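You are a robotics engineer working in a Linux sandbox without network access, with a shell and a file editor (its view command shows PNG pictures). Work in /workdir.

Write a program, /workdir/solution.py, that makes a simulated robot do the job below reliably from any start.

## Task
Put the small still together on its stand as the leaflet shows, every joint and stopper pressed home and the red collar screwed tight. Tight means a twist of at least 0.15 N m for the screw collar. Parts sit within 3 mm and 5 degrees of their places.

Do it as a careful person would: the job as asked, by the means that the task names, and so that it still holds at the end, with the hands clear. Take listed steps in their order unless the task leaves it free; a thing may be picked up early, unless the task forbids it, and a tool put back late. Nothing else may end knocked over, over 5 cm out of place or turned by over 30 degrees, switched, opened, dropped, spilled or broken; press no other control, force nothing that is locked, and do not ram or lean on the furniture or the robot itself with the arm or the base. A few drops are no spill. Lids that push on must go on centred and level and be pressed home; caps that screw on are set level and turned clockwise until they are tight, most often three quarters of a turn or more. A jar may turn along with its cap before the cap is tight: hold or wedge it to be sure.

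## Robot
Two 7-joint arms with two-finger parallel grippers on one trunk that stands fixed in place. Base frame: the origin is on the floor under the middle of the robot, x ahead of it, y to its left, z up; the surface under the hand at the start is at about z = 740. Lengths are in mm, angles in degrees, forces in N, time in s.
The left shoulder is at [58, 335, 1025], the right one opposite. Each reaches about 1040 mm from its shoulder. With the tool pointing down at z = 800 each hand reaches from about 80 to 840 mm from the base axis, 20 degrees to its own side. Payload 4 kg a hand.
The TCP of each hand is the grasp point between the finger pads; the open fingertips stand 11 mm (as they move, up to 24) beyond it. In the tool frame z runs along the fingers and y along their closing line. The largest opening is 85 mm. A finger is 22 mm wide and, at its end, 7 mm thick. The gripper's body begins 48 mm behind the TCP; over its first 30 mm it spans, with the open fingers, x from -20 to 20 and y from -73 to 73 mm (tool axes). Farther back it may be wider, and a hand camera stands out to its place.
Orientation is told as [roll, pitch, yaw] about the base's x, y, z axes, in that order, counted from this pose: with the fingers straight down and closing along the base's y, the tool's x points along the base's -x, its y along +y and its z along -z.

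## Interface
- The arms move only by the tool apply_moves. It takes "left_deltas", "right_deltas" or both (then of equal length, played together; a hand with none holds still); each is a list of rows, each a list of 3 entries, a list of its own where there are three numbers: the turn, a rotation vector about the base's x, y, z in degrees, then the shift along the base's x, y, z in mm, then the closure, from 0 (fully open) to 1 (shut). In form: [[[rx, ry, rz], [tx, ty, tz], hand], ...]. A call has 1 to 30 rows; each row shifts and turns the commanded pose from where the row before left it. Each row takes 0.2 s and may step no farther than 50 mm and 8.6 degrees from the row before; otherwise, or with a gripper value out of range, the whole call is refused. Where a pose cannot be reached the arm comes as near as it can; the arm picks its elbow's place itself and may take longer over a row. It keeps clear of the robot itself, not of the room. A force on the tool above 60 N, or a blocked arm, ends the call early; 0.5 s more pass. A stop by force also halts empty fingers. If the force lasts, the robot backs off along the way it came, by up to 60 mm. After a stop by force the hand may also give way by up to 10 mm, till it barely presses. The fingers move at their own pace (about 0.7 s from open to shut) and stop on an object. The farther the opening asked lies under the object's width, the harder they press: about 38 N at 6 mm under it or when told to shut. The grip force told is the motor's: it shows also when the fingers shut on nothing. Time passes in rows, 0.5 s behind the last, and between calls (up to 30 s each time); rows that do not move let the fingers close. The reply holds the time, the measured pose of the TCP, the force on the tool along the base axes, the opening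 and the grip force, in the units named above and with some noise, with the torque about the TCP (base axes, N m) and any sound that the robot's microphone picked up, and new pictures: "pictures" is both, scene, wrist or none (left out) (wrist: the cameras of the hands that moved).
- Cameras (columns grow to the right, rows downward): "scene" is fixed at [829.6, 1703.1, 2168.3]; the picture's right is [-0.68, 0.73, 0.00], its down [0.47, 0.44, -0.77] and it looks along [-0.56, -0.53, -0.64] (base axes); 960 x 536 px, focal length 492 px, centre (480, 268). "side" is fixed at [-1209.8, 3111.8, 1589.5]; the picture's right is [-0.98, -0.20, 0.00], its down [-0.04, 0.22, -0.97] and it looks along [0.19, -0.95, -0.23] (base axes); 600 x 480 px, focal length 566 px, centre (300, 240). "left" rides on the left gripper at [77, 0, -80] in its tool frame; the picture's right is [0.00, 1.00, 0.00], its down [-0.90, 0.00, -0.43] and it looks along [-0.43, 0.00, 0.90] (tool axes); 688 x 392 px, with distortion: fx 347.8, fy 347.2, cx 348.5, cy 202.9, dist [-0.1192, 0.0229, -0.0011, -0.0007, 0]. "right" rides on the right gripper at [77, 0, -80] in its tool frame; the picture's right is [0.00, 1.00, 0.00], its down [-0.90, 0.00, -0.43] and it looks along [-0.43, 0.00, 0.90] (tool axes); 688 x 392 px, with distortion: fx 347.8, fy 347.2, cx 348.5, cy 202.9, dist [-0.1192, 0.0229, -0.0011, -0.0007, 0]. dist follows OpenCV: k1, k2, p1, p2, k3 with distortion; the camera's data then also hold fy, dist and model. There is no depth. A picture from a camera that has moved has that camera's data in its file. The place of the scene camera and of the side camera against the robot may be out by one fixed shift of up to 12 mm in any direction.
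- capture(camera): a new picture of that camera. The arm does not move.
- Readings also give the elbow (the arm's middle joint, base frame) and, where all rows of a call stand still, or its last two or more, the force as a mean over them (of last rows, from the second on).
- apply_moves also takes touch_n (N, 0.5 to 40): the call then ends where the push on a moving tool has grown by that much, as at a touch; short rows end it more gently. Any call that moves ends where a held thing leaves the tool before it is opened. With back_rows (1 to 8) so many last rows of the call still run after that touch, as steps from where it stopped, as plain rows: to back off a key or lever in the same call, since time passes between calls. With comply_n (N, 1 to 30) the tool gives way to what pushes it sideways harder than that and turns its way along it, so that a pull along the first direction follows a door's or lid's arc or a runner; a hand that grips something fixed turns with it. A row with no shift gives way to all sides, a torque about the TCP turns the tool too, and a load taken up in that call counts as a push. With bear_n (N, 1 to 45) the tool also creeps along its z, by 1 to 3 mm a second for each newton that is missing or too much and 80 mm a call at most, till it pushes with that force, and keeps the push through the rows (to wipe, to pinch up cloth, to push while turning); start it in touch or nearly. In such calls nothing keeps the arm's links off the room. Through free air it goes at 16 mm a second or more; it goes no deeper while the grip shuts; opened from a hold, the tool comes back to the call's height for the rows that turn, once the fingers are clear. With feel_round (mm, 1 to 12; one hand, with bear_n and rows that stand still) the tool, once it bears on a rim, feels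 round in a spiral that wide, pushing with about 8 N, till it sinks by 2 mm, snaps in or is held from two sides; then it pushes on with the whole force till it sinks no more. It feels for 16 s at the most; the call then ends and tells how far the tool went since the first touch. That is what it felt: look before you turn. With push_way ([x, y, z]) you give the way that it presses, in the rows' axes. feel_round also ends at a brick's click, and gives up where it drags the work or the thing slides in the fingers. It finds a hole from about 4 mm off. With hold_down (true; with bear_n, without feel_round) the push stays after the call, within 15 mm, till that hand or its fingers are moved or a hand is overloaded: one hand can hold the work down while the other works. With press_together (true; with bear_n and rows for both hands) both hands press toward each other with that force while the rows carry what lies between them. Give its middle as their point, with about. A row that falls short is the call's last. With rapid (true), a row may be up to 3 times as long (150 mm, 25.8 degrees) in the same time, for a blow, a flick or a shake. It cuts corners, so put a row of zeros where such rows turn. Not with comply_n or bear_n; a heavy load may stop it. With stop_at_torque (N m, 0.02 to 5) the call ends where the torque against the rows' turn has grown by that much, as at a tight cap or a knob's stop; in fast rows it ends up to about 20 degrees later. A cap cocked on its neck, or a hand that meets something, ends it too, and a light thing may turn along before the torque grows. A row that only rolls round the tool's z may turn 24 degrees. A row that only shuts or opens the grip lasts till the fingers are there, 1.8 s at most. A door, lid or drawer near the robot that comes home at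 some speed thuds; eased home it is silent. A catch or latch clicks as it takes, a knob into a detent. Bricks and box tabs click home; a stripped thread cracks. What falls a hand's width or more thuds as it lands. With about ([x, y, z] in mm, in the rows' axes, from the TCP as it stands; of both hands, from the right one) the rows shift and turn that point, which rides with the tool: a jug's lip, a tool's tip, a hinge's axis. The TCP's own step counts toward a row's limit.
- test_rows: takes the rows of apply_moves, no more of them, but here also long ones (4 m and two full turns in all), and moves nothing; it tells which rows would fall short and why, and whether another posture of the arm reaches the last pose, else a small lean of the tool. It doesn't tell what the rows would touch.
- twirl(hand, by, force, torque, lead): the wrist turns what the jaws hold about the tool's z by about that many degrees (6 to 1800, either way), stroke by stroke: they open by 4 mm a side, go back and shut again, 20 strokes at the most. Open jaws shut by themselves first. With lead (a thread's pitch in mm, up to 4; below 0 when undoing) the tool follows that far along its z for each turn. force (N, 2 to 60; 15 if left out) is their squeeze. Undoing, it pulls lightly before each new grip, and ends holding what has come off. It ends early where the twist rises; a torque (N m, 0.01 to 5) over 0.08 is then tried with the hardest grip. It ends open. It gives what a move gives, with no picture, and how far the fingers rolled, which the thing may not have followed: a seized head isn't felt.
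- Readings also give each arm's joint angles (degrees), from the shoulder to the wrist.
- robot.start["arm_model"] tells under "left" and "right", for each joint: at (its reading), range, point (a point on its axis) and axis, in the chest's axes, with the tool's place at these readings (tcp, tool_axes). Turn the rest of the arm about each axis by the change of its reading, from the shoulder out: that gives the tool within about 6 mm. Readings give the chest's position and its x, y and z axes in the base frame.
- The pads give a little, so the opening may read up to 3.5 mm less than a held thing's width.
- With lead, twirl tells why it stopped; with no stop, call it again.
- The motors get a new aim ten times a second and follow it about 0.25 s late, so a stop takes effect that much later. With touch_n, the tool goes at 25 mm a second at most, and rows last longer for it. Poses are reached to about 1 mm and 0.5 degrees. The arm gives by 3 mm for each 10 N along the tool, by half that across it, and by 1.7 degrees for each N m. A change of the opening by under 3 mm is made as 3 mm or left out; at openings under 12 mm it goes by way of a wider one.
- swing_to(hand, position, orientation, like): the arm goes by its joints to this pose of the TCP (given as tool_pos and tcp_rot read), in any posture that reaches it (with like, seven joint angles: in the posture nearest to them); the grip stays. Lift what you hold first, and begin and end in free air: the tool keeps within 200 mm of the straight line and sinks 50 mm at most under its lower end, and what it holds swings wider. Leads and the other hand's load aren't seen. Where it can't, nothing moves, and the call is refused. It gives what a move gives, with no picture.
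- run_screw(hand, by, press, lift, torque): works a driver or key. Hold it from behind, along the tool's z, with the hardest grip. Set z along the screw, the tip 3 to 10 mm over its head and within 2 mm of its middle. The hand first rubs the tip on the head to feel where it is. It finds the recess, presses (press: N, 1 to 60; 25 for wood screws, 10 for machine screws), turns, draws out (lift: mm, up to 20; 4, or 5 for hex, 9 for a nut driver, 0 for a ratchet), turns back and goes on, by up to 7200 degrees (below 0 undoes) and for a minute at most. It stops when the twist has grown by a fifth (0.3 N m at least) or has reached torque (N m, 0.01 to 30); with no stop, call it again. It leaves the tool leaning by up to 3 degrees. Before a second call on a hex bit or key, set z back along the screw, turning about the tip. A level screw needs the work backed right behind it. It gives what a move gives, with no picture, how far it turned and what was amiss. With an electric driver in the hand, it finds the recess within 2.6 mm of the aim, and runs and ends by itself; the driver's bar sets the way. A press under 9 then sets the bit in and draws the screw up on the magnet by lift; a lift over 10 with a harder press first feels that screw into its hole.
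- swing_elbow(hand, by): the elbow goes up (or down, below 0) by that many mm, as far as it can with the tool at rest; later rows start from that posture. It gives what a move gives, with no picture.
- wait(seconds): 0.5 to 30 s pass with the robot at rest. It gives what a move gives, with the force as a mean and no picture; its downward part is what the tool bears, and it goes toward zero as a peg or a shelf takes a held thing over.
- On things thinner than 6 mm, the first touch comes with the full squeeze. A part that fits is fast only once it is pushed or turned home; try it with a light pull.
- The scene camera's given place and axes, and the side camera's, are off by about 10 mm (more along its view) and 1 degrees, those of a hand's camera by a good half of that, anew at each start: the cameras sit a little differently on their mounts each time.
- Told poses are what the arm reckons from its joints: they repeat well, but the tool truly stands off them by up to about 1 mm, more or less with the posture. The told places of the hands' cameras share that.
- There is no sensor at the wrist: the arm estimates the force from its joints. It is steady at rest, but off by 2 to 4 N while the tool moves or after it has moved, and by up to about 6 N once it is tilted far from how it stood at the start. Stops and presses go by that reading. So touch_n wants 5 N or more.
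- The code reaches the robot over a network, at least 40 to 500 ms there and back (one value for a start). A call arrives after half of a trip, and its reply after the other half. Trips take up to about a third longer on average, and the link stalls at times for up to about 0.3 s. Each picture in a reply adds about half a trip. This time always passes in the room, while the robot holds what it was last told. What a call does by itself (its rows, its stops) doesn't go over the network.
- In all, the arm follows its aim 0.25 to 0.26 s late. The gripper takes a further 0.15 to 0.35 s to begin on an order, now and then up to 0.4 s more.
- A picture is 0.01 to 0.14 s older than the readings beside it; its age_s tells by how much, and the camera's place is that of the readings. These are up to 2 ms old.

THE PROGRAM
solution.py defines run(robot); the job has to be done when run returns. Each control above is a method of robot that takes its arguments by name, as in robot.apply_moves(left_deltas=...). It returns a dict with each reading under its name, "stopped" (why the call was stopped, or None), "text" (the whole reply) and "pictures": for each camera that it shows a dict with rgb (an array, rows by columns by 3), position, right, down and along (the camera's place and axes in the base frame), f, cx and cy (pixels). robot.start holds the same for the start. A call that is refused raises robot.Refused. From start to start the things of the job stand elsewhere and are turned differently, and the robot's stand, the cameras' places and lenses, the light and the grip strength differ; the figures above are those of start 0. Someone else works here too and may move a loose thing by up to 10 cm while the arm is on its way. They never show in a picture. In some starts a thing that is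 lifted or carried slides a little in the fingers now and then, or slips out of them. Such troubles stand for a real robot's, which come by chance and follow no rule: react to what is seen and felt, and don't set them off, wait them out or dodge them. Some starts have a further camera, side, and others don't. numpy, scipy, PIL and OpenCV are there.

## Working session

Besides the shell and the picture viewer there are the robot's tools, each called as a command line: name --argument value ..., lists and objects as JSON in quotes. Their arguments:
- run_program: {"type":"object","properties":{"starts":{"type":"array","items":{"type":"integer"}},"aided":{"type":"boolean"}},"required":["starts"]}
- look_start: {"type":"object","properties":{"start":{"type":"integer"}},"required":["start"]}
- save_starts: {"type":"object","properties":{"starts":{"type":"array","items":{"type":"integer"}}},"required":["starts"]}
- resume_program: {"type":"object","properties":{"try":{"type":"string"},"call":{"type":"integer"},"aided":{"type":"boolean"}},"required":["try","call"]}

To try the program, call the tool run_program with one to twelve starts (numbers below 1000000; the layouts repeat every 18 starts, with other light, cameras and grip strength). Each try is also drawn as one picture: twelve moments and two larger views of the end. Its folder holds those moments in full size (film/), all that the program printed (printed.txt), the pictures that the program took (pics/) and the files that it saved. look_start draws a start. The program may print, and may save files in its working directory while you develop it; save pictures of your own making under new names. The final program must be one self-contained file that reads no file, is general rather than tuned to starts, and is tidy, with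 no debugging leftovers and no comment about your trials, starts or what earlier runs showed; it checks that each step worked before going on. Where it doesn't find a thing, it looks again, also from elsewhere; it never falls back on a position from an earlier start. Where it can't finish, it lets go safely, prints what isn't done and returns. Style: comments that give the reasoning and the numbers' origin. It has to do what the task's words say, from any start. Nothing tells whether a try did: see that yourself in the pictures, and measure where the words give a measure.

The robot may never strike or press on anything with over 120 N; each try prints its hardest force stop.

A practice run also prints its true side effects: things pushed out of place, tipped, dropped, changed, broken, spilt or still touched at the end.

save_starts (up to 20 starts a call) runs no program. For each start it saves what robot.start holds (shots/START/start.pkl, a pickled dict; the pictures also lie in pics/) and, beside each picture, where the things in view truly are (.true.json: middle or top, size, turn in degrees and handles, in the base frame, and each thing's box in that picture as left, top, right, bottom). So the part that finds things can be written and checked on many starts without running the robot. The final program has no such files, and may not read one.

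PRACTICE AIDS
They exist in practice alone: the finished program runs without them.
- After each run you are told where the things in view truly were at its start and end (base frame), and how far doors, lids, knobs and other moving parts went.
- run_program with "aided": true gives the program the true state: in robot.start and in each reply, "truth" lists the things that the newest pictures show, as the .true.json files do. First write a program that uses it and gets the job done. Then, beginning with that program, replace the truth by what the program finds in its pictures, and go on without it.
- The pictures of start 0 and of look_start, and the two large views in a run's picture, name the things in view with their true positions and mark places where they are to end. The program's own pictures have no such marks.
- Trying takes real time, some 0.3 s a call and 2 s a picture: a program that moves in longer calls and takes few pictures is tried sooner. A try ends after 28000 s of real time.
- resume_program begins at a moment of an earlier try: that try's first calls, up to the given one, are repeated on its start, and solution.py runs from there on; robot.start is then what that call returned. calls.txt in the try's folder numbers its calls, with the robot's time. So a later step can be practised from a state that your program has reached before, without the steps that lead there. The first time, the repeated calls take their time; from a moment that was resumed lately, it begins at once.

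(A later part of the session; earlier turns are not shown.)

```bash
cd /workdir; cat src/i_job* | head -420
```

```text
# ---------------------------------------------------------------- handling a part

STANDING = ("heating block", "cork mat", "flask", "cooling block", "receiver", "sleeve", "bridge", "stopper", "plug", "bush", "collar")
TOUCH = 6.0  # N; the force is reckoned from the joints, so a lighter touch can't be told


def upright(T):
    """The pose with the same origin and heading whose z is straight up."""
    return pose(frame(Z, T[:3, 0]), T[:3, 3])


class Handler(Bench):
    """Takes parts up, carries them and puts them down on the table."""

    def __init__(self, robot):
        super().__init__(robot)
        self.shunned = []  # tool poses from which a try has failed
        self.inspected = None  # the part that a close look has just found

    def planner(self, name, things=None, arms=None):
        return Planner(name, arms or self.arms, self.room, things or self.things(name), self.shunned)

    def free_spots(self, name):
        """Two places on either side where a part and a hand have most room, within easy reach."""
        grid = np.array([(x, y, self.table + 10) for x in range(340, 661, 20) for y in range(-480, 481, 20)])
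        stand = self.places["stand"][:3, 3]
        room = np.minimum(self.things(name).distance(grid), np.minimum(grid[:, 0] - stand[0] + 320, grid[:, 1] - stand[1] + 560))
        worth, spots = np.minimum(room, 150) - np.hypot(grid[:, 0] - 460, np.abs(grid[:, 1]) - 260) / 8, []
        for side in (1, -1, 1, -1):
            spots.append(grid[np.argmax(np.where(side * grid[:, 1] > 0, worth, -np.inf))] * (1, 1, 0))
            worth[np.linalg.norm(grid[:, :2] - spots[-1][:2], axis=1) < 120] = -1e3
        return np.array(spots)

    def table_places(self, name, T, count=1):
        """Sets of poses in which a part that is now at T can be left on the table, each with their costs:
        standing, and in so many of the ways of lying that are nearest to T."""
        rests, sets = usual_rests(name, self.table), []
        lying = sorted((rest for rest in rests[1:] if rest[2, 2] < 0.5), key=lambda rest: -rest[2, :3] @ T[2, :3])
        standing = [rests[name == "bridge"]] if name in STANDING else []
        for rest in standing + lying[:count]:
            turned = spin(np.arange(0, 360, 30.0)) @ shifted(rest, -carry(rest, [PARTS[name].middle])[0] * (1, 1, 0))
            places = shifted(turned[:, None], self.free_spots(name)).reshape(-1, 4, 4)
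            room = room_for(part_balls(name), places, self.things(name))
            if (room > 15).any():
                sets.append((places[room > 15], 0.5 * (rest[2, 2] > 0.5 and bool(lying)) + (40 - room[room > 15]) / 25))
        return sets

    def pick(self, name, move):
        """Takes the part, after making sure that it is still there, and lifts it."""
        arm, grasp, views = move.arm, move.grasp, []
        self.shunned.append(self.places[name] @ grasp.T)
        arm.set_gap(grasp.opening)
        self.go(arm, pick_way(self.places[name] @ grasp.T))
        start = arm.T
        try:
            for back in (14, 0):
                views.append(self.view(arm))
                T, score = self.measure(name, self.places[name], views, doubt(1, 4, 3, 1))
                say("  seen", score, carry(T, [PARTS[name].middle]) - carry(self.places[name], [PARTS[name].middle]), off(name, T))
                # Glass seen along its axis shows little; then the close look's place is kept.
                if score > 0.35:
                    self.places[name] = at_rest(name, T, self.table)
                elif score < 0.08 or back and self.inspected != name:
                    raise Trouble(f"the {name} isn't where it was")
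                # A tilted arm may feel a touch where there is none, so only the third one counts.
                T = self.places[name] @ grasp.T @ pose(p=-back * Z)
                if all(arm.move(T, step=5 if back else 2, touch=10) for _ in range(3)):
                    raise Trouble(f"the hand met something on its way to the {name}")
            arm.set_gap(max(0, grasp.width - SQUEEZE[name]))
            say("  grip", arm.gap, grasp.width, arm.force)
            if not -min(6, SQUEEZE[name] - 0.7) < arm.gap - grasp.width < 3:
                raise Trouble(f"the fingers didn't get hold of the {name}")
        except Trouble:
            arm.set_gap(grasp.opening)
            arm.move(start, step=8)
            self.inspect(name)
            self.inspected = name
            raise
        # The fingers push the part to the middle between them.
        grip = inverse(arm.T) @ self.places.pop(name)
        arm.holds, arm.grip, self.inspected = name, shifted(grip, -(grip @ grasp.T)[1, 3] * Y), None
        self.shunned.pop()
        arm.move(shifted(arm.T, BACK * Z), step=8)

    def in_hand(self, arm, own, views):
        """Measures how the part sits in the fingers, which it may have slid through, and tells whether it
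        was seen. The hand's own view helps to tell what has happened; the other hand's give the place."""
        name, grasp, T = arm.holds, inverse(arm.grip), arm.T @ arm.grip
        axes, roll = block_diag(arm.T[:3, :3], arm.T[:3, :3]), np.append(T[:3, 2], NONE) * np.radians(4) * (name in BRANCHED)

        def sure(*spread):
            spread = axes @ np.diag(np.append(np.radians(spread[:3]), spread[3:]) ** 2) @ axes.T
            return np.linalg.inv(spread + np.outer(roll, roll))
        rolls = spin(np.array([0, 5, -5.0] if name in ("adaptor", "condenser") else [0.0]))
        found, score = self.measure(name, T, [own, *views], sure(0.25, 0.4, 0.25, 2, 2, 2), rolls)
        # Between flat pads a part can turn about their closing line and slide along them, and little else.
        slides = [NONE, 7 * X, -7 * X, 7 * Z, -7 * Z] if score < 0.45 else [NONE]
        tries = np.array([grasp @ pose(turn(angle * Y), slide) @ arm.grip for angle in (0, 6, -6, 14, -14) for slide in slides])
        slid, slid_score = self.measure(name, T, [own, *views], sure(1, 5, 1, 4, 2, 4), (tries[:, None] @ rolls).reshape(-1, 4, 4))
        say("  held", score, twist(found, T, NONE) * np.repeat([57.3, 1], 3), slid_score, twist(slid, T, NONE) * np.repeat([57.3, 1], 3))
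        found, score = (slid, slid_score) if slid_score > score + 0.06 else (found, score)
        refit = self.measure(name, found, views, sure(0.25, 0.4, 0.25, 2, 2, 2))
        found, score = refit if refit[1] > 0.25 else (found, score)
        say("  ->", score, off(name, found))
        if score > 0.25:
            arm.grip = inverse(arm.T) @ found
        return score > 0.25

    def bring(self, arm, goals, rise, first=None):
        """Carries the held part to rise above first, or else above the best of the goals that the hand
        can get to as it now holds it. Gives the pose taken."""
        held = Grasps(inverse(arm.grip)[None], np.array([arm.gap]), np.array([arm.gap + 6]), np.zeros(1))
        costs = self.planner(arm.holds, arms=[arm]).costs(held, goals)[0, 0]
        others = [goals[k] for k in np.argsort(costs)[:6] if np.isfinite(costs[k])]
        for goal in others if first is None else [first, *others]:
            with contextlib.suppress(NoWay):
                self.go(arm, place_way(goal @ held.T[0], rise))
                return goal
        raise NoWay(f"the {arm.holds} can't be brought to its place")

    def lower(self, arm, T, lowest=-3.0, step=1.0):
        """Goes down till it touches or is lowest above T; gives how far above T it then is."""
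        arm.move(shifted(T, lowest * Z), step, TOUCH)
        say("  low", arm.T[2, 3] - T[2, 3], arm.force)
        return arm.T[2, 3] - T[2, 3]

    def let_go(self, arm, opening):
        self.places[arm.holds], arm.holds = arm.T @ arm.grip, None
        arm.set_gap(opening)
        arm.back_off(self.world(arm))

    def put_down(self, arm, move=None):
        """Leaves the held part on the table, at the move's goal if there is one."""
        name, sets = arm.holds, self.table_places(arm.holds, arm.T @ arm.grip, 4)
        try:
            goal = self.bring(arm, np.concatenate([np.zeros((0, 4, 4)), *(places for places, _ in sets)]), HOVER + 10, move and move.goal)
        except NoWay:
            # Then it is set down as it hangs under the hand, and may topple.
            down = pose(turn(np.outer(np.arange(0, 360, 45.0), Z))[:, None] @ TOOL_DOWN, self.free_spots(name))
            reach = (arm.balls()[:, 2] + arm.balls()[:, 3]).max()
            goal = self.bring(arm, shifted(down.reshape(-1, 4, 4), (self.table + reach + 2) * Z) @ arm.grip, HOVER + 10)
        self.in_hand(arm, self.view(arm), self.look(arm.other, carry(arm.T @ arm.grip, PARTS[name].marks), 2, name))
        T = goal @ inverse(arm.grip)
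        arm.settle(shifted(T, 15 * Z))
        self.lower(arm, T)
        self.let_go(arm, move.grasp.opening if move else arm.gap + 10)
        self.places[name] = goal

    def way_aside(self, name, things=None):
        """The cheapest Move that takes a part to a free place on the table, or None."""
        planner, best = self.planner(name, things), None
        for places, cost in self.table_places(name, self.places[name]):
            best = planner.move(self.places[name], places, HOVER, cost, best.cost if best else 16.0) or best
        return best

    def set_aside(self, names):
        """Moves the first of these parts that can be moved, and tells whether there was one."""
        for name in names:
            if move := self.way_aside(name):
                say("aside", name, move.arm.side, move.cost, move.goal[:3, 3])
                self.pick(name, move)
                self.put_down(move.arm, move)
                return True
        return False

    def near(self, name, poses, within):
        """The other loose parts that come so near to this one at any of the poses, the nearest first."""
        room = {other: room_for(part_balls(name), poses, PARTS[other].solids.at(self.places[other]), 200).min()
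                for other in self.loose() if other != name}
        return sorted((other for other in room if room[other] < within), key=room.get)


# ---------------------------------------------------------------- building the still

IN_STILL = doubt(0.2, 1, 2, 1.5)  # a part that stands in the still, as the other hand's camera sees it
TOWER = ("receiver", "adaptor", "condenser", "drying tube")  # joined to each other, but loose in their block
ASIDES = np.array([NONE, *(1.3 * level(np.arange(0, 360, 90.0)))])  # a cone finds its socket from 1.5 mm off
TIGHT = 0.3  # N m; twice what the task asks, since the torque is only reckoned from the joints
PITCH = 2.4  # the collar sinks by 7.5 mm in a little over three turns


class Job(Handler):
    """Fits the parts in the leaflet's order. A part is fitted once it has been let go of in its place, and
    home once that has been heard, felt or seen."""

    def __init__(self, robot):
        super().__init__(robot)
        self.unfound, self.home, self.placer = set(), set(), self.arms[0]  # placer: the arm last at the still

    def seat(self, step):
        """The part's pose in the finished still."""
        base = self.places["stand"] if step.base == "stand" else self.seat(next(s for s in STEPS if s.name == step.base))
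        return pose(turn((step.yaw or 0) * Z), carry(base, [step.seat])[0])

    def goals(self, step):
        """The poses in which the fingers may let go of the part, and their costs. The adaptor may go in any
        way round, since the receiver can be turned with it afterwards."""
        angles = np.arange(0, 360 if step.yaw is None or step.name == "adaptor" else 1, 15.0)
        return shifted(self.seat(step), step.short * Z) @ spin(angles), (step.name == "adaptor") * np.sqrt(np.abs(wrap(angles)) / 45)

    def cornered(self):
        """The loose parts near the stand that a hand could hardly get at once the still has grown."""
        places, names = dict(self.places), []
        for step in STEPS:
            if step.name in self.loose():
                things = Solids.union(SHAPES[name].solids.at(T) for name, T in places.items() if name != step.name)
                off_stand = carry(inverse(places["stand"]) @ places[step.name], PARTS[step.name].marks)
                if np.abs(off_stand[:, 1]).min() < 240 and off_stand[:, 0].max() > -150:
                    later, now = self.way_aside(step.name, things), self.way_aside(step.name)
                    say("  cornered?", step.name, now and now.cost, later and later.cost)
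                    if now and (not later or later.cost > max(6, now.cost + 2.5)):
                        names.append(step.name)
            places[step.name] = self.seat(step)
        return names

    def plan(self, step):
        """The next Move for this step, or None, and whether it brings the part to its seat. Where no one
        grasp serves well at both ends, the part stops over on the table."""
        name, rise = step.name, step.depth - step.short + HOVER
        planner, T, (goals, dislike) = self.planner(name), self.places[name], self.goals(step)
        best = direct = planner.move(T, goals, rise, dislike)
        if not direct or direct.cost > 6:
            for places, cost in self.table_places(name, T):
                best = planner.by_way_of(T, places, cost + 2.5, goals, rise, best.cost if best else 25.0) or best
        return best, best is direct

    def pieces(self, names, T):
        """The rods of these parts, in the frame T."""
        return [replace(r, **dict(zip("ab", carry(inverse(T) @ self.places[name], [r.a, r.b])))) for name in names for r in PARTS[name].rods]

    def tower_foot(self):
        """The frame of the cold tower: the middle of its foot, with x toward the side arm."""
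        return pose(self.places["adaptor"][:3, :3], self.places["receiver"][:3, 3])

    def move_tower(self, foot):
        change = foot @ inverse(self.tower_foot())
        self.places.update({name: change @ self.places[name] for name in TOWER if name in self.fitted})

    def sight_tower(self, views):
        """Measures how the cold tower is turned and how it leans; its block leaves it 5 degrees for that."""
        names, foot = [name for name in TOWER if name in self.fitted], self.tower_foot()
        tries = pose(turn(list(itertools.product((0, 2, -2), (0, 2, -2, 4), (0, 6, -6)))))
        found, score = best_fit(Shape(self.pieces(names, foot)), foot, views, doubt(1.5, 4, 2, 1.5), self.screens(*names), tries)
        if score > 0.3:
            self.move_tower(found)
        say("  tower", score, heading(found[:3, 0]), angle_between(found[:3, 2], Z), off(names[-1], self.places[names[-1]]))
        return score > 0.3

    def mouth(self, base, point, views):
        """Where the views show this point of the base, or None. All joined pieces right under it count,
        since the mouth itself may be clear glass."""
        shape, T, names = SHAPES[base], self.places[base], [base]
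        if base not in PLAY:
            T, point, names = T @ pose(p=point), NONE, [name for name in self.fitted if name not in PLAY]
            shape = Shape([r for r in self.pieces(names, T) if np.abs([r.a[:2], r.b[:2]]).max() < 5 and r.b[2] > -80])
        found, score = best_fit(shape, T, views, doubt(0.02, 0.2, 2, 1) if base == "stand" else IN_STILL, self.screens(*names), pose(p=3 * ASIDES))
        say("  mouth", score, (carry(found, [point]) - carry(T, [point]))[0])
        return carry(found, [point])[0] if score > 0.3 else None

    def line_up(self, arm, step, goal):
        """Has the other hand's camera look at the held part and the mouths under it from two sides, so that
        its own errors are the same for both. Gives the tool's pose with the part on its seat, and the base's mouth."""
        name, views, own = step.name, [], self.view(arm)
        mouths, anchor = [(step.base, step.seat + step.depth * Z)], step.depth * Z
        if name == "bridge":
            mouths, anchor = [*mouths, ("column", PARTS["column"].marks[-1])], anchor + HOT_TIP
        for lowest in (25, 15):
            points = [carry(self.places[base], [point])[0] - 15 * Z for base, point in mouths]
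            views += self.look(arm.other, [*points, *carry(arm.T @ arm.grip, PARTS[name].marks)], 2, name, step.base, lowest=lowest)
            if name == "bridge":
                self.sight_tower(views)
            found = [self.mouth(base, point, views) for base, point in mouths]
            if self.in_hand(arm, own, views) and all(point is not None for point in found):
                R = (goal if name in BRANCHED else upright(arm.T @ arm.grip))[:3, :3]
                return pose(R, found[-1] - R @ anchor) @ inverse(arm.grip), found[0]
        raise Trouble(f"the {name} and its seat can't be made out")

    def hook(self, arm, seated, mouth):
        """The drying tube makes the cold tower lean. So the bridge is tipped by 6 degrees, which lets its cold
        cone go 8 mm into that tower while the hot one stays 4.5 mm over the column, and draws the tower
        upright. Gives the tool's pose for that, or None if the cone didn't go in."""
        bridge = seated @ arm.grip
        R = turn(-6 * bridge[:3, 1]) @ bridge[:3, :3]
        for aside in ASIDES:
            T = pose(R, mouth + aside - 8 * Z) @ inverse(arm.grip)
            arm.settle(shifted(T, 12 * Z))
            if self.lower(arm, T, 0) < 4:
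                return pose(R, carry(bridge, [HOT_TIP])[0] + (21 + 4.5) * Z - R @ HOT_TIP) @ inverse(arm.grip)
            arm.move(shifted(T, 12 * Z), step=2)
        return None

    def enter(self, arm, step, seated, start):
        """Lowers the held part from start and presses it home, if it is a joint. Tells whether it is in;
        where it has landed on the rim, it goes back."""
        snaps = arm.snaps
        arm.settle(start)
        left = self.lower(arm, seated, 12) if step.name == "bridge" else 0
        if left < 15:
            left = self.lower(arm, seated, step.short - 3, 1 if step.depth < 50 else 2)
            if step.press and left < step.depth - 2.5 and arm.snaps == snaps:
                arm.press(step.press, left + 3)
                left = arm.T[2, 3] - seated[2, 3]
        if arm.snaps > snaps:
            self.home.add(step.name)
        elif left > step.depth * (0.5 if step.press or step.depth < 12 else 0.75):
            arm.move(start, step=2)
            return False
        return True

    def insert(self, arm, step, move):
        """Puts the held part on its seat. Where it lands on the rim instead, it tries the spots round about
        and then looks again."""
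        name, rise = step.name, step.depth - step.short + HOVER
        goal = self.bring(arm, self.goals(step)[0], rise, move.goal)
        for _ in range(3):
            seated, mouth = self.line_up(arm, step, goal)
            hover = shifted(seated, (step.depth + HOVER) * Z)
            try:
                arm.settle(shifted(seated, np.clip(arm.T[2, 3] - seated[2, 3], step.depth + 4, step.depth + HOVER) * Z))
                start = self.hook(arm, seated, mouth) if name == "bridge" else shifted(seated, (step.depth + 4) * Z)
                if start is not None and any(self.enter(arm, step, shifted(seated, aside), shifted(start, aside)) for aside in ASIDES):
                    break
            except Trouble:
                arm.move(shifted(arm.T, max(0, hover[2, 3] - arm.T[2, 3]) * Z), step=5)
                raise
            arm.move(shifted(arm.T, (hover[2, 3] - arm.T[2, 3]) * Z), step=5)
        else:
            self.shunned.append(seated)
            raise Trouble(f"the {name} doesn't go onto its seat")
        self.fitted.append(name)
        self.let_go(arm, move.grasp.opening)
        self.places[name] = pose(upright(self.places[name])[:3, :3], self.seat(step)[:3, 3])
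        if name == "bridge":
            self.move_tower(upright(self.tower_foot()))
        self.placer = arm

    def over(self, point, gap, opening, tilts, angle=0.0, shun_right=0.0):
        """Brings a hand over that point of the still, with room to turn by angle about it. Gives its arm,
        and the tool's pose with the middle between the fingertips at the point."""
        R = (turn(np.outer(np.arange(0, 360, 15.0), Z))[:, None] @ turn(np.outer(tilts, Y)) @ TOOL_DOWN).reshape(-1, 3, 3)
        T, arms = pose(R, point - fingertip(gap) * R[:, :, 2]), self.arms
        turns = pose(p=point) @ spin(np.linspace(0, angle, 1 + int(np.ceil(abs(angle) / 15)))) @ pose(p=-point)
        # The top of the still is near the end of an upright hand's reach; there the way down has to be short.
        T, rise = np.tile(T, (2, 1, 1)), np.repeat([28, 10], len(T))
        ways = np.concatenate([shifted(T[:, None], np.multiply.outer(np.outer(rise, (1, 0.4)), Z)), turns @ T[:, None]], 1)
        # What the hand holds turns with it, so on that way only the column can be in its way.
        room = np.minimum(room_for(hand_balls(opening), ways[:, :3], self.things(), 20).min(1) + 3,
                          room_for(hand_balls(opening), ways[:, 2:], PARTS["column"].solids.at(self.places["column"]), 20).min(1))
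        cost = np.where(room > 1, (20 - room) / 8 + 20 * tilt_cost(T[:, 2, 2]) + 2 * (rise < 28), np.inf)
        found = [arm.reach(ways, Solids.union([self.room, self.things()])) for arm in arms]
        costs = np.array([cost + strain + np.abs(q - arm.q).max(1) / 100 + shun_right * (arm.sign < 0) for arm, (q, strain) in zip(arms, found)])
        a, k = np.unravel_index(np.argmin(costs), costs.shape)
        say("  over", arms[a].side, costs[a, k], angle_between(T[k, :3, 2], -Z), room[k])
        if not np.isfinite(costs[a, k]):
            raise NoWay("no hand can get over that part of the still")
        arms[a].set_gap(opening)
        self.go(arms[a], ways[k])
        return arms[a], T[k]

    def face_tower(self):
        """Turns the cold tower by its top socket toward where the side arm points away from the hot one.
        Tells whether it was seen to stand so already."""
        names, foot = [name for name in TOWER if name in self.fitted], self.tower_foot()
        top = PARTS[names[:3][-1]].rods[2].b
        points = np.concatenate([carry(self.places[name], PARTS[name].marks) for name in names[1:]])
        if not self.sight_tower(self.look(self.placer.other, points, 2, *names)):
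            raise Trouble("the cold tower can't be made out")
        angle = wrap(-90 - heading(self.tower_foot()[:3, 0]))
        if abs(angle) < 2.5:
            return True
        leaning = carry(self.places[names[:3][-1]], [top])[0]
        point = np.append(foot[:2, 3], leaning[2] - 14)
        opening = 38 + 2 * np.linalg.norm(leaning[:2] - point[:2])
        arm, T = self.over(point, 24.6, opening, (0,), angle)
        arm.settle(T)
        arm.set_gap(10)
        for share in (0.5, 1):
            arm.move(T @ spin(-share * angle), step=9)
        self.move_tower(self.tower_foot() @ spin(angle))
        arm.set_gap(opening)
        arm.back_off(self.world(arm))
        self.placer = arm
        return False

    def locate(self, step):
        """Looks for a fitted part on its seat or on the way down to it. Gives its pose, or None."""
        name, T = step.name, self.places[step.name]
        tries, sure = pose(p=np.outer(np.arange(0, min(step.depth, 30) + 1, 5.0), Z)), doubt(1.5, 3, 2, 2)
        found, score = self.measure(name, T, [self.view(self.placer)], sure, tries)
        say("  after", score, found[:3, 3] - T[:3, 3], angle_between(found[:3, 2], Z), off(name, found))
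        # From above, a height is hard to tell.
        if score < 0.45 or found[2, 3] - T[2, 3] > 4:
            aside = self.measure(name, T, self.look(self.placer.other, carry(T, PARTS[name].marks), 3, name, step.base), sure, tries)
            found, score = aside if aside[1] > 0.3 else (found, score)
            say("  after", aside[1], aside[0][:3, 3] - T[:3, 3], angle_between(aside[0][:3, 2], Z), off(name, aside[0]))
        return found if score > 0.3 else None

    def lost(self, name):
        """Counts a part that isn't on its seat as loose again, and gives the Trouble that says so."""
        self.fitted.remove(name)
        self.inspect(name)
        return Trouble(f"the {name} didn't stay in its place")

    def press_on(self, step, T, force, x=0.0):
        """Presses with the fingertips on the top of the leg at x of the part, which is at T or lower. Gives how
        far above its seat they then felt it to be."""
        top = max((r for r in PARTS[step.name].rods if r.a[0] == r.b[0] == x), key=lambda r: r.b[2])
        gap, point = max(0, 2 * top.rb - 13), carry(T, [top.b])[0]  # the 7 mm thick fingers cover the rim on either side
        arm, tool = self.over(point, gap, gap, (0, 8, -8, 16, -16))
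        high = point[2] - carry(self.places[step.name], [top.b])[0, 2]
        tool = shifted(tool, (min(top.rb, 11) * abs(tool[2, 0]) - high) * Z)
        arm.settle(shifted(tool, (high + 10) * Z))
        arm.press(force, self.lower(arm, tool, -8) + 4)
        left, self.placer = arm.T[2, 3] - tool[2, 3], arm
        say("  pressed on", left)
        arm.back_off(self.world(arm))
        if left < -6.5:
            raise self.lost(step.name)
```

```bash
cd /workdir; cat src/i_job* | tail -n +421; cat src/f_motion.py
```

```text
        return left

    def hold_still(self, arm, point):
        """Has this hand hold the hot tower, out of the way of the other one as it turns about that point.
        The bridge gives a lever; the column is held by friction alone."""
        # The turning fingers sweep 60 mm round the point, and the camera 105 mm.
        swept = [Solids.cylinder(point + up * Z, point + 400 * Z, radius) for up, radius in ((-8, 60), (85, 105))]
        arm.other.claim = Solids.union(swept)
        for name in ("bridge", "column"):
            T, things = self.places[name], Solids.union([self.things(name), arm.other.solids(), *swept])
            if move := self.planner(name, things, [arm]).move(T, T[None], 0):
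                break
        else:
            raise NoWay("the still can't be held")
        tool = T @ move.grasp.T
        say("  holder", name, move.cost, angle_between(tool[:3, 2], -Z), move.grasp.T[:3, 3], move.grasp.width)
        arm.set_gap(move.grasp.opening)
        self.go(arm, pick_way(tool)[:5], make_room=False)
        if all(arm.move(tool, step=3, touch=10) for _ in range(3)):
            raise Trouble(f"the hand met something on its way to the {name}")
        arm.set_gap(max(0, move.grasp.width - 15))
        say("  grip", arm.gap, arm.force)
        if abs(arm.gap - move.grasp.width) > 4:
            raise Trouble(f"the fingers didn't get hold of the {name}")

    def tighten(self, T):
        """One hand screws the collar at T down, while the other keeps the still from turning along, which would
        tip the cold tower over. Tells whether the collar took the torque twice."""
        point, stops = carry(T, [(0, 0, 4)])[0], 0
        # The bridge is free to be held only from the right.
        arm, tool = self.over(point, 26, 46, (0,), shun_right=10)
        try:
            self.hold_still(arm.other, point)
            seen, score = self.measure("collar", T, [self.view(arm)], doubt(0.3, 1, 2, 0.3))
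            say("  collar", score, seen[:3, 3] - T[:3, 3], off("collar", seen))
            x, y, top = tool[:3, 3] + (seen - T)[:3, 3] * (score > 0.3) * (1, 1, 0)
            for _ in range(8):
                # Each call leaves the tool a little askew.
                arm.settle(pose(frame(-Z, arm.T[:3, 0]), (x, y, np.clip(arm.T[2, 3], top - 7.5, top))))
                reply = arm.call("twirl", hand=arm.side, by=450, force=25, torque=TIGHT, lead=PITCH)
                arm.closure = 1 - arm.gap / OPEN
                say("  twirl", arm.T[:3, 3] - (x, y, top), reply["fingers rolled"], reply["strokes"], reply["stopped"], arm.other.force)
                stops = stops + 1 if "twist" in (reply["stopped"] or "") else 0
                if stops > 1 and abs(reply["fingers rolled"]) < 45:
                    return True
            return False
        finally:
            for hand in (arm, arm.other):
                hand.set_gap(min(hand.gap + 10, OPEN))
                hand.back_off(self.world(hand))

    def secure(self, step):
        """Does the next thing that a fitted part needs, and tells whether it is all done."""
        name, snaps = step.name, self.placer.snaps
        if name not in self.home:
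            T = self.locate(step)
            if T is None and name in ("gauze", "collar"):
                raise self.lost(name)
            # Any other part that doesn't show is felt for.
            T = shifted(self.places[name], max(5, min(step.depth, 20)) * Z) if T is None else T
            left = T[2, 3] - self.places[name][2, 3]
            if name == "collar":
                # A collar that has jammed takes the torque as well, so its height is felt.
                home = self.tighten(T) and self.press_on(step, self.places[name], 0) < 3.5
            elif step.press:
                self.press_on(step, T, 36, SPAN * (name == "bridge"))
                home = self.placer.snaps > snaps
            else:
                # The bush is too small to see whether it is cocked, so it is always pressed level.
                home = left < 4 and name != "bush" or self.press_on(step, T, 15) < 2.5
            if not home:
                raise Trouble(f"the {name} isn't home")
            self.home.add(name)
        return name not in ("adaptor", "drying tube") or self.face_tower()

    def advance(self, step):
        """Does the next thing that brings this step's part nearer to its seat."""
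        name = step.name
        for arm in self.arms:
            if arm.holds:
                self.put_down(arm)
        if name in self.missing() or self.missing() - self.unfound:
            self.take_stock(self.survey())
            self.unfound = self.missing()
            if name in self.unfound:
                raise Trouble(f"the {name} wasn't found")
        lifted = shifted(self.places[name], np.outer(np.arange(6, BACK, 4), Z))
        falling = shifted(self.seat(step), np.outer(np.arange(0, step.depth + HOVER, 5), Z))
        if self.set_aside(self.near(name, falling, 6) + self.near(name, lifted, -1)):
            return
        move, final = self.plan(step)
        if not move:
            # In the open there are more ways to take it; else its neighbours have to make room.
            cramped = [name] * bool(room_for(part_balls(name), self.places[name], self.things(name), 90) < 80)
            if not self.set_aside(cramped + self.near(name, np.array([self.places[name], self.seat(step)]), 90)):
                raise Trouble(f"no way was found to take the {name}")
            return
        say(name, move.arm.side, final, move.cost, move.goal[:3, 3], heading(move.goal[:3, 0]), "tilts", angle_between((self.places[name] @ move.grasp.T)[:3, 2], -Z), angle_between((move.goal @ move.grasp.T)[:3, 2], -Z))
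        self.pick(name, move)
        if final:
            self.insert(move.arm, step, move)
        else:
            self.put_down(move.arm, move)

    def do(self, step):
        troubles = []
        for _ in range(12):
            try:
                if step.name not in self.fitted:
                    self.advance(step)
                elif self.secure(step):
                    return
            except Trouble as trouble:
                say("!!", trouble)
                troubles.append(trouble)
                if len(troubles) > 4:
                    break
        raise troubles[-1] if troubles else Trouble(f"the {step.name} couldn't be fitted")

    def prepare(self):
        """Takes stock, and moves the parts that would be walled in later."""
        for tries_left in (2, 1, 0):
            try:
                self.get_to_know()
                break
            except Trouble as trouble:
                say("!!", trouble)
                if not tries_left:
                    raise
        for name in self.cornered():
            with contextlib.suppress(Trouble):
                if name in self.places and not any(arm.holds for arm in self.arms):
                    self.set_aside([name])

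    def stand_back(self):
        """Puts down what a hand still holds and takes both hands away from the work."""
        for arm in self.arms:
            for _ in range(3):
                with contextlib.suppress(Trouble):
                    if arm.holds:
                        self.put_down(arm)
                    self.park(arm)
                    break


def run(robot):
    job = Job(robot)
    try:
        job.prepare()
        for step in STEPS:
            job.do(step)
        print("The still is built.")
    except Trouble as trouble:
        print(f"Stopped, since {trouble}. Not done: {', '.join(step.name for step in STEPS if step.name not in job.home)}.")
    finally:
        job.stand_back()


# ---------------------------------------------------------------- moving

class Trouble(Exception):
    """A step didn't work out; the text says how."""


class NoWay(Trouble):
    """No free way was found; the arm stands in free air."""


def hand_balls(*gaps):
    """The hand at these openings as balls (x, y, z, radius) in the tool frame; the fingertips' corners are sharp."""
    balls = []
    for gap, s in itertools.product(gaps, (1, -1)):
        tip, y = fingertip(gap), gap / 2
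        balls += [(x, s * (y + 3.75), tip - z, 3.75) for x in (-7.3, 0, 7.3) for z in (3.75, 11, 18, 26, 34)]
        balls += [(x, s * (y + out), tip - 0.3, 0.3) for x in (-10.7, 0, 10.7) for out in (0.3, 6.8)]
        balls += [(x, s * (y + 9.5), tip - z, 4.5) for x in (-4, 4) for z in (10, 18, 26, 34)]
        balls += [(x, s * (y + out), tip - z, 9) for x in (-11, 0, 11) for out, z in ((9.2, 46), (23, 52))]
        balls += [(x, s * (y + 20 + (85 - gap) * k), tip - z, 12) for x in (-8, 8) for k, z in ((0.1, 68), (0.2, 88))]
    balls += [(x, y, -76, 11) for x in (-9, 9) for y in (-18, 0, 18)]
    balls += [(0, 0, -z, r) for z, r in ((108, 42), (135, 42), (170, 42), (210, 44), (250, 48))]
    # The camera on its stalk, and the housing that stands out behind it.
    balls += [(80, -10, -95, 20), (80, 10, -95, 20), (53, 0, -110, 13), *((52, y, -150, 24) for y in (-28, 0, 28))]
    return np.array(balls)


def part_balls(name):
    """A part as a row of balls inside each of its pieces and small ones round both rims of it."""
    balls = []
    for r in PARTS[name].rods:
        length, R = np.linalg.norm(r.b - r.a), frame(r.b - r.a, [0.8, 0.6, 0.01])
        size, around = min(max(r.ra, r.rb), length / 2), level(np.linspace(0, 360, 3 + int(r.rb / 2.5), endpoint=False)) @ R.T
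        balls += [(*p, size) for p in np.linspace(r.a + size * R[:, 2], r.b - size * R[:, 2], int(np.ceil(length / 15)))]
        balls += [(*p, 1.0) for p in (*(r.a + (r.ra - 1) * around), *(r.b + (r.rb - 1) * around))]
    return np.array(balls)


def room_for(balls, T, solids, far=40.0):
    """The least distance to the solids of the balls, carried by each of the poses."""
    T, best = np.asarray(T), [[]]
    for some in np.array_split(T.reshape(-1, 4, 4), 1 + T.size * len(balls) // 1_000_000):
        best.append((solids.distance(carry(some, balls[:, :3]), far + 50) - balls[:, 3]).min(-1))
    return np.minimum(np.concatenate(best), far).reshape(T.shape[:-2])


def between(T0, T1, share):
    """Poses at these shares of the straight way from T0 to T1."""
    share = np.asarray(share, float)[..., None]
    return pose(turn(share * turn_of(T1[:3, :3] @ T0[:3, :3].T)) @ T0[:3, :3], T0[:3, 3] + share * (T1[:3, 3] - T0[:3, 3]))


class Arm:
    """One arm with its hand and camera. All poses here are true ones: told poses plus the eye's shift."""
    SWIVELS = np.array([0, 20, -20, 45, -45, 70, -70.0])
    STIFFNESS = 1.6  # N for each mm that the aim lies beyond a touch, as measured on the bench

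    def __init__(self, robot, side):
        self.robot, self.side, self.sign = robot, side, 1 if side == "left" else -1
        self.kin, self.eye, self.other = Kinematics(robot.start, side), Eye(), None
        self.closure, self.lag, self.random = 0.0, np.zeros(3), np.random.default_rng(0)
        self.holds, self.grip = None, None  # a part's name and its pose in the tool
        self.claim = Solids()  # the room that its next moves need
        self.heard, self.unloaded = 0, 0.0  # the snaps in its replies; the upward force read before a touch
        self.note(robot.start)

    def note(self, reply):
        self.told, self.q = told_pose(reply, self.side), np.array(reply[self.side + "_joint angles"], float)
        self.gap, self.force = reply[self.side + "_finger_gap"], np.array(reply[self.side + "_wrist_force"])

    def call(self, control, **arguments):
        """Runs one of the robot's controls, listens for joints that snap home and watches over what both hands hold."""
        try:
            reply = getattr(self.robot, control)(**arguments)
        except self.robot.Refused as refusal:
            raise NoWay(f"{control} was refused: {refusal}") from None
        self.heard += sum(line.count("snap") for line in reply["text"].splitlines() if line.startswith("heard"))
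        if control == "capture":
            return reply
        self.note(reply)
        self.other.note(reply)
        for arm in (self, self.other):
            # Fingers that get to the opening asked of them hold nothing.
            if arm.holds and arm.gap < OPEN * (1 - arm.closure) + 0.6:
                name, arm.holds = arm.holds, None
                raise Trouble(f"the {name} slipped out of the fingers")
        # A thing also "leaves the tool" where it only slides, or where both fingertips had pressed on it.
        if reply["stopped"] and control != "twirl" and not any(why in reply["stopped"] for why in ("was asked", "left the tool")):
            raise Trouble(f"the {self.side} arm was {reply['stopped']}")
        return reply

    @property
    def snaps(self):
        return self.heard + self.other.heard

    @property
    def T(self):
        return shifted(self.told, self.eye.shift + self.lag)

    def view(self):
        view = View(self.call("capture", camera=self.side)["pictures"][self.side], self.eye, self.gap)
        # The told places of tool and camera differ by one shift, which is averaged here.
        self.lag += 0.3 * (view.told[:3, 3] - self.told[:3, 3] - self.lag)
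        return view

    def rows(self, rows, **options):
        """Plays rows of a turn and a shift each; tells whether they ended at a touch."""
        rows = [[[float(v) for v in rotation], [float(v) for v in shift], float(self.closure)] for rotation, shift in rows]
        return bool(self.call("apply_moves", **{self.side + "_deltas": rows}, **options)["stopped"])

    def move(self, T, step=20.0, touch=None):
        """Goes straight to T in rows of at most that many mm, or till the push on the tool has grown by
        touch N. Tells whether it stopped short; after a touch the arm lets up."""
        rotation, shift = turn_of(T[:3, :3] @ self.T[:3, :3].T), T[:3, 3] - self.T[:3, 3]
        # A turn of one degree moves the ends of a held part by up to 1.5 mm.
        count = int(max(1, np.ceil(np.linalg.norm(shift) / step), np.ceil(np.linalg.norm(rotation) / min(6, step / 1.5))))
        return any(self.rows([(rotation / count, shift / count)] * min(30, count - done), **{"touch_n": touch} if touch else {})
                   for done in range(0, count, 30))

    def settle(self, T):
        """Goes to T and makes up for what the arm falls short."""
        for _ in range(3):
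            self.move(T, step=8)
            if np.linalg.norm(T[:3, 3] - self.T[:3, 3]) < 0.25:
                break
        self.unloaded = self.force[2]

    def press(self, force, give, step=3.0):
        """From a touch, pushes down till something snaps home, that force is met or the tool has sunk by
        give, and lets up again."""
        top, snaps, pushed = self.T[2, 3], self.snaps, 0.0
        while self.snaps == snaps and self.force[2] - self.unloaded < force and top - self.T[2, 3] < give and pushed < give + force:
            more = np.clip((force + 1 - self.force[2] + self.unloaded) / self.STIFFNESS, 1, step)
            self.rows([(NONE, -more * Z), (NONE, NONE), (NONE, NONE)])
            pushed += more
        # First the arm's own give is taken back, then that of the glassware.
        self.rows([(NONE, (pushed - top + self.T[2, 3] - 0.5) / 3 * Z)] * 3)
        for _ in range(3):
            if self.force[2] - self.unloaded > 4:
                self.rows([(NONE, min(2, (self.force[2] - self.unloaded - 1) / self.STIFFNESS) * Z), (NONE, NONE)])

    def set_gap(self, gap):
        self.closure = float(np.clip(1 - gap / OPEN, 0, 1))
        self.rows([(NONE, NONE)])

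    def swing(self, q, T=None, piece=60):
        """Goes by the joints to q, in pieces short enough for swing_to to keep to that line."""
        q0, count = self.q, int(np.ceil(np.abs(q - self.q).max() / piece + 1e-6))
        for i in range(1, count + 1):
            like = q0 + (q - q0) * i / count
            goal = shifted(T, -self.eye.shift - self.lag) if T is not None and i == count else self.kin.forward(like)[0]
            try:
                aim = dict(hand=self.side, position=goal[:3, 3].tolist(), orientation=told_angles(goal), like=like.tolist())
                if self.call("swing_to", **aim)["stopped"]:
                    self.call("swing_to", **aim)
            except NoWay:
                if piece < 20:
                    raise
                return self.swing(q, T, piece / 4)

    def solids(self, *without, q=None):
        """The arm as it stands, or as it would in the posture q."""
        T, joints, _ = self.kin.forward(self.q if q is None else q)
        T, joints = self.T if q is None else T, joints[[1, 3, 5]]
        links = [Solids.cylinder(a - 50 * unit(b - a), b + 50 * unit(b - a), 55) for a, b in zip(joints, joints[1:])]
        held = [PARTS[self.holds].solids.at(T @ self.grip)] if self.holds not in (None, *without) else []
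        camera = Solids.union([Solids.box((35, -22, -118), (97, 22, -78)), Solids.box((30, -44, -170), (72, 44, -130))])
        return Solids.union([*links, hand_solids(self.gap).at(T), camera.at(T), *held])

    def sweep(self, q, way):
        """All that the arm takes up as it goes through these poses from the posture q."""
        return Solids.union(self.solids(q=(q := self.kin.follow(q, T)[0])) for T in way)

    def balls(self):
        """The hand and what it holds."""
        if not self.holds:
            return hand_balls(self.gap)
        held = part_balls(self.holds)
        return np.concatenate([hand_balls(self.gap), np.c_[carry(self.grip, held[:, :3]), held[:, 3]]])

    def link_room(self, q, solids):
        """The least distance of upper arm and forearm to the solids, and of the hand to the arm's own foot."""
        T, points, _ = self.kin.forward(q)
        share = np.linspace(0.25, 1, 4)[:, None]
        links = np.concatenate([points[..., [i], :] + share * (points[..., [i + 2], :] - points[..., [i], :]) for i in (1, 3)], -2)
        foot = Solids.cylinder(self.kin.shoulder - 300 * Z, self.kin.shoulder + 80 * Z, 70)
        own = foot.distance(carry(T, [(0, 0, z) for z in (0, -100, -200, -300)])).min(-1) - 60
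        return np.minimum(solids.distance(links, 160).min(-1) - 55, own)

    def rooms(self, q, solids):
        """For each posture, the distance to the solids of each ball and last of the links, up to 40 mm."""
        balls = self.balls()
        each = solids.distance(carry(self.kin.forward(q)[0], balls[:, :3]), 90) - balls[:, 3]
        return np.minimum(np.concatenate([each, self.link_room(q, solids)[..., None] - 10], -1), 40)

    def room(self, q, solids):
        return self.rooms(q, solids).min(-1)

    def strain(self, T):
        """A quick guess at the cost that reach() would find for each pose."""
        swivel, flip = (a.ravel() for a in np.meshgrid(self.SWIVELS, (1, -1)))
        q, ok = self.kin.postures(T[..., None, :, :], swivel, flip)
        return np.where(ok & (self.kin.slack(q) > 9), np.abs(swivel) / 30 + self.awkward(q), np.inf).min(-1)

    def awkward(self, q):
        # Near a joint's end the arm would swing its elbow out by itself; a straight wrist spins.
        return np.maximum(0, 30 - self.kin.slack(q)) / 6 + np.maximum(0, 25 - np.abs(q[..., 5])) / 5

    def reach(self, ways, solids):
        """For each way (n x k poses, gone through by straight moves) the best posture at its first pose,
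        and that posture's cost, which is infinite where there is none."""
        swivel, flip = (a.ravel() for a in np.meshgrid(self.SWIVELS, (1, -1)))
        q, ok = self.kin.postures(ways[:, :1], swivel, flip)
        way, kind = np.nonzero(ok)
        cost, now = np.abs(swivel[kind]) / 30, q[way, kind]
        first = now = self.kin.follow(now, ways[way, 0])[0] if len(way) else now
        for k in range(ways.shape[1] if len(way) else 0):
            now, fine = self.kin.follow(now, ways[way, k])
            slack, room = self.kin.slack(now), self.link_room(now, solids)
            hard = self.awkward(now) + np.maximum(0, 70 - room) / 20
            cost = cost + np.where(fine & (slack > 9) & (room > 30), hard / ways.shape[1], np.inf)
        costs = np.full(ok.shape, np.inf)
        costs[way, kind], q[way, kind] = cost, first
        best = np.arange(len(q)), np.argmin(costs + np.abs(q - self.q).sum(-1) / 400, 1)
        return q[best], costs[best]

    def path(self, goal, solids):
        """Postures that lead to the goal by straight lines in the joints, clear of the solids."""
        ends = np.array([self.q, goal])
        spare = self.rooms(ends, solids) - 2

        def free(a, b):
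            q = np.linspace(a, b, 2 + int(np.abs(b - a).max() / 1.5))
            # Each ball keeps 25 mm, but less near an end where it has less itself.
            away = np.maximum(0, np.abs(q[:, None] - ends).max(-1, keepdims=True) - 4)
            need = np.minimum(25, (spare + 0.8 * away).min(1))
            return np.all(self.rooms(q[::6], solids) >= need[::6]) and np.all(self.rooms(q, solids) >= need)
        if free(*ends):
            return [goal]
        # A tree grows from either end, mostly toward postures with the hand raised, till the two meet.
        random, trees = self.random, [[(q, None)] for q in ends]
        for attempt in range(400):
            tree, other = trees[attempt % 2], trees[1 - attempt % 2]
            aim = ends[0] + random.uniform(-0.1, 1.1) * (ends[1] - ends[0]) + random.normal(0, 8 + attempt / 8, 7)
            aim = np.clip(aim - [0, random.uniform(0, 25), 0, 0, 0, 0, 0], self.kin.low + 10, self.kin.high - 10)
            near = min(tree, key=lambda node: np.linalg.norm(node[0] - aim))
            aim = near[0] + (aim - near[0]) * min(1, random.uniform(15, 70) / np.abs(aim - near[0]).max())
            if self.kin.slack(aim) > 5 and free(near[0], aim):
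                tree.append((aim, near))
                meet = min(other, key=lambda node: np.linalg.norm(node[0] - aim))
                if free(aim, meet[0]):
                    break
        else:
            raise NoWay(f"no free way for the {self.side} arm")

        def trail(node):
            return [node[0], *trail(node[1])] if node else []
        steps = trail(tree[-1])[::-1] + trail(meet)
        steps, short = steps if tree is trees[0] else steps[::-1], []
        while len(steps) > 1:
            steps = steps[next(i for i in range(len(steps) - 1, 0, -1) if i == 1 or free(steps[0], steps[i])):]
            short.append(steps[0])
        return short

    def back_off(self, solids):
        """Draws the hand back along its fingers till it is clear, as far as the arm reaches."""
        way = self.T @ pose(p=-np.outer(np.arange(20, 121, 10.0), Z))
        q, reached = self.kin.follow(np.tile(self.q, (len(way), 1)), way, 6)
        way = way[:max(1, np.cumprod(reached & (self.kin.slack(q) > 6)).sum())]
        T = way[np.argmax(room_for(self.balls(), way, solids, 28))]
        if self.move(T, step=8):
            self.move(T, step=8)
        self.claim = Solids()

    def travel(self, q, T, solids):
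        """Goes to the pose T in the posture q; where room is short there, it comes down from above."""
        over, reached = self.kin.follow(q, shifted(T, 35 * Z))
        roomier = reached and self.room(over, solids) - 5 > self.room(q, solids) < 25
        for step in self.path(over, solids) if roomier else self.path(q, solids)[:-1]:
            self.swing(step)
        self.swing(q, T)
```

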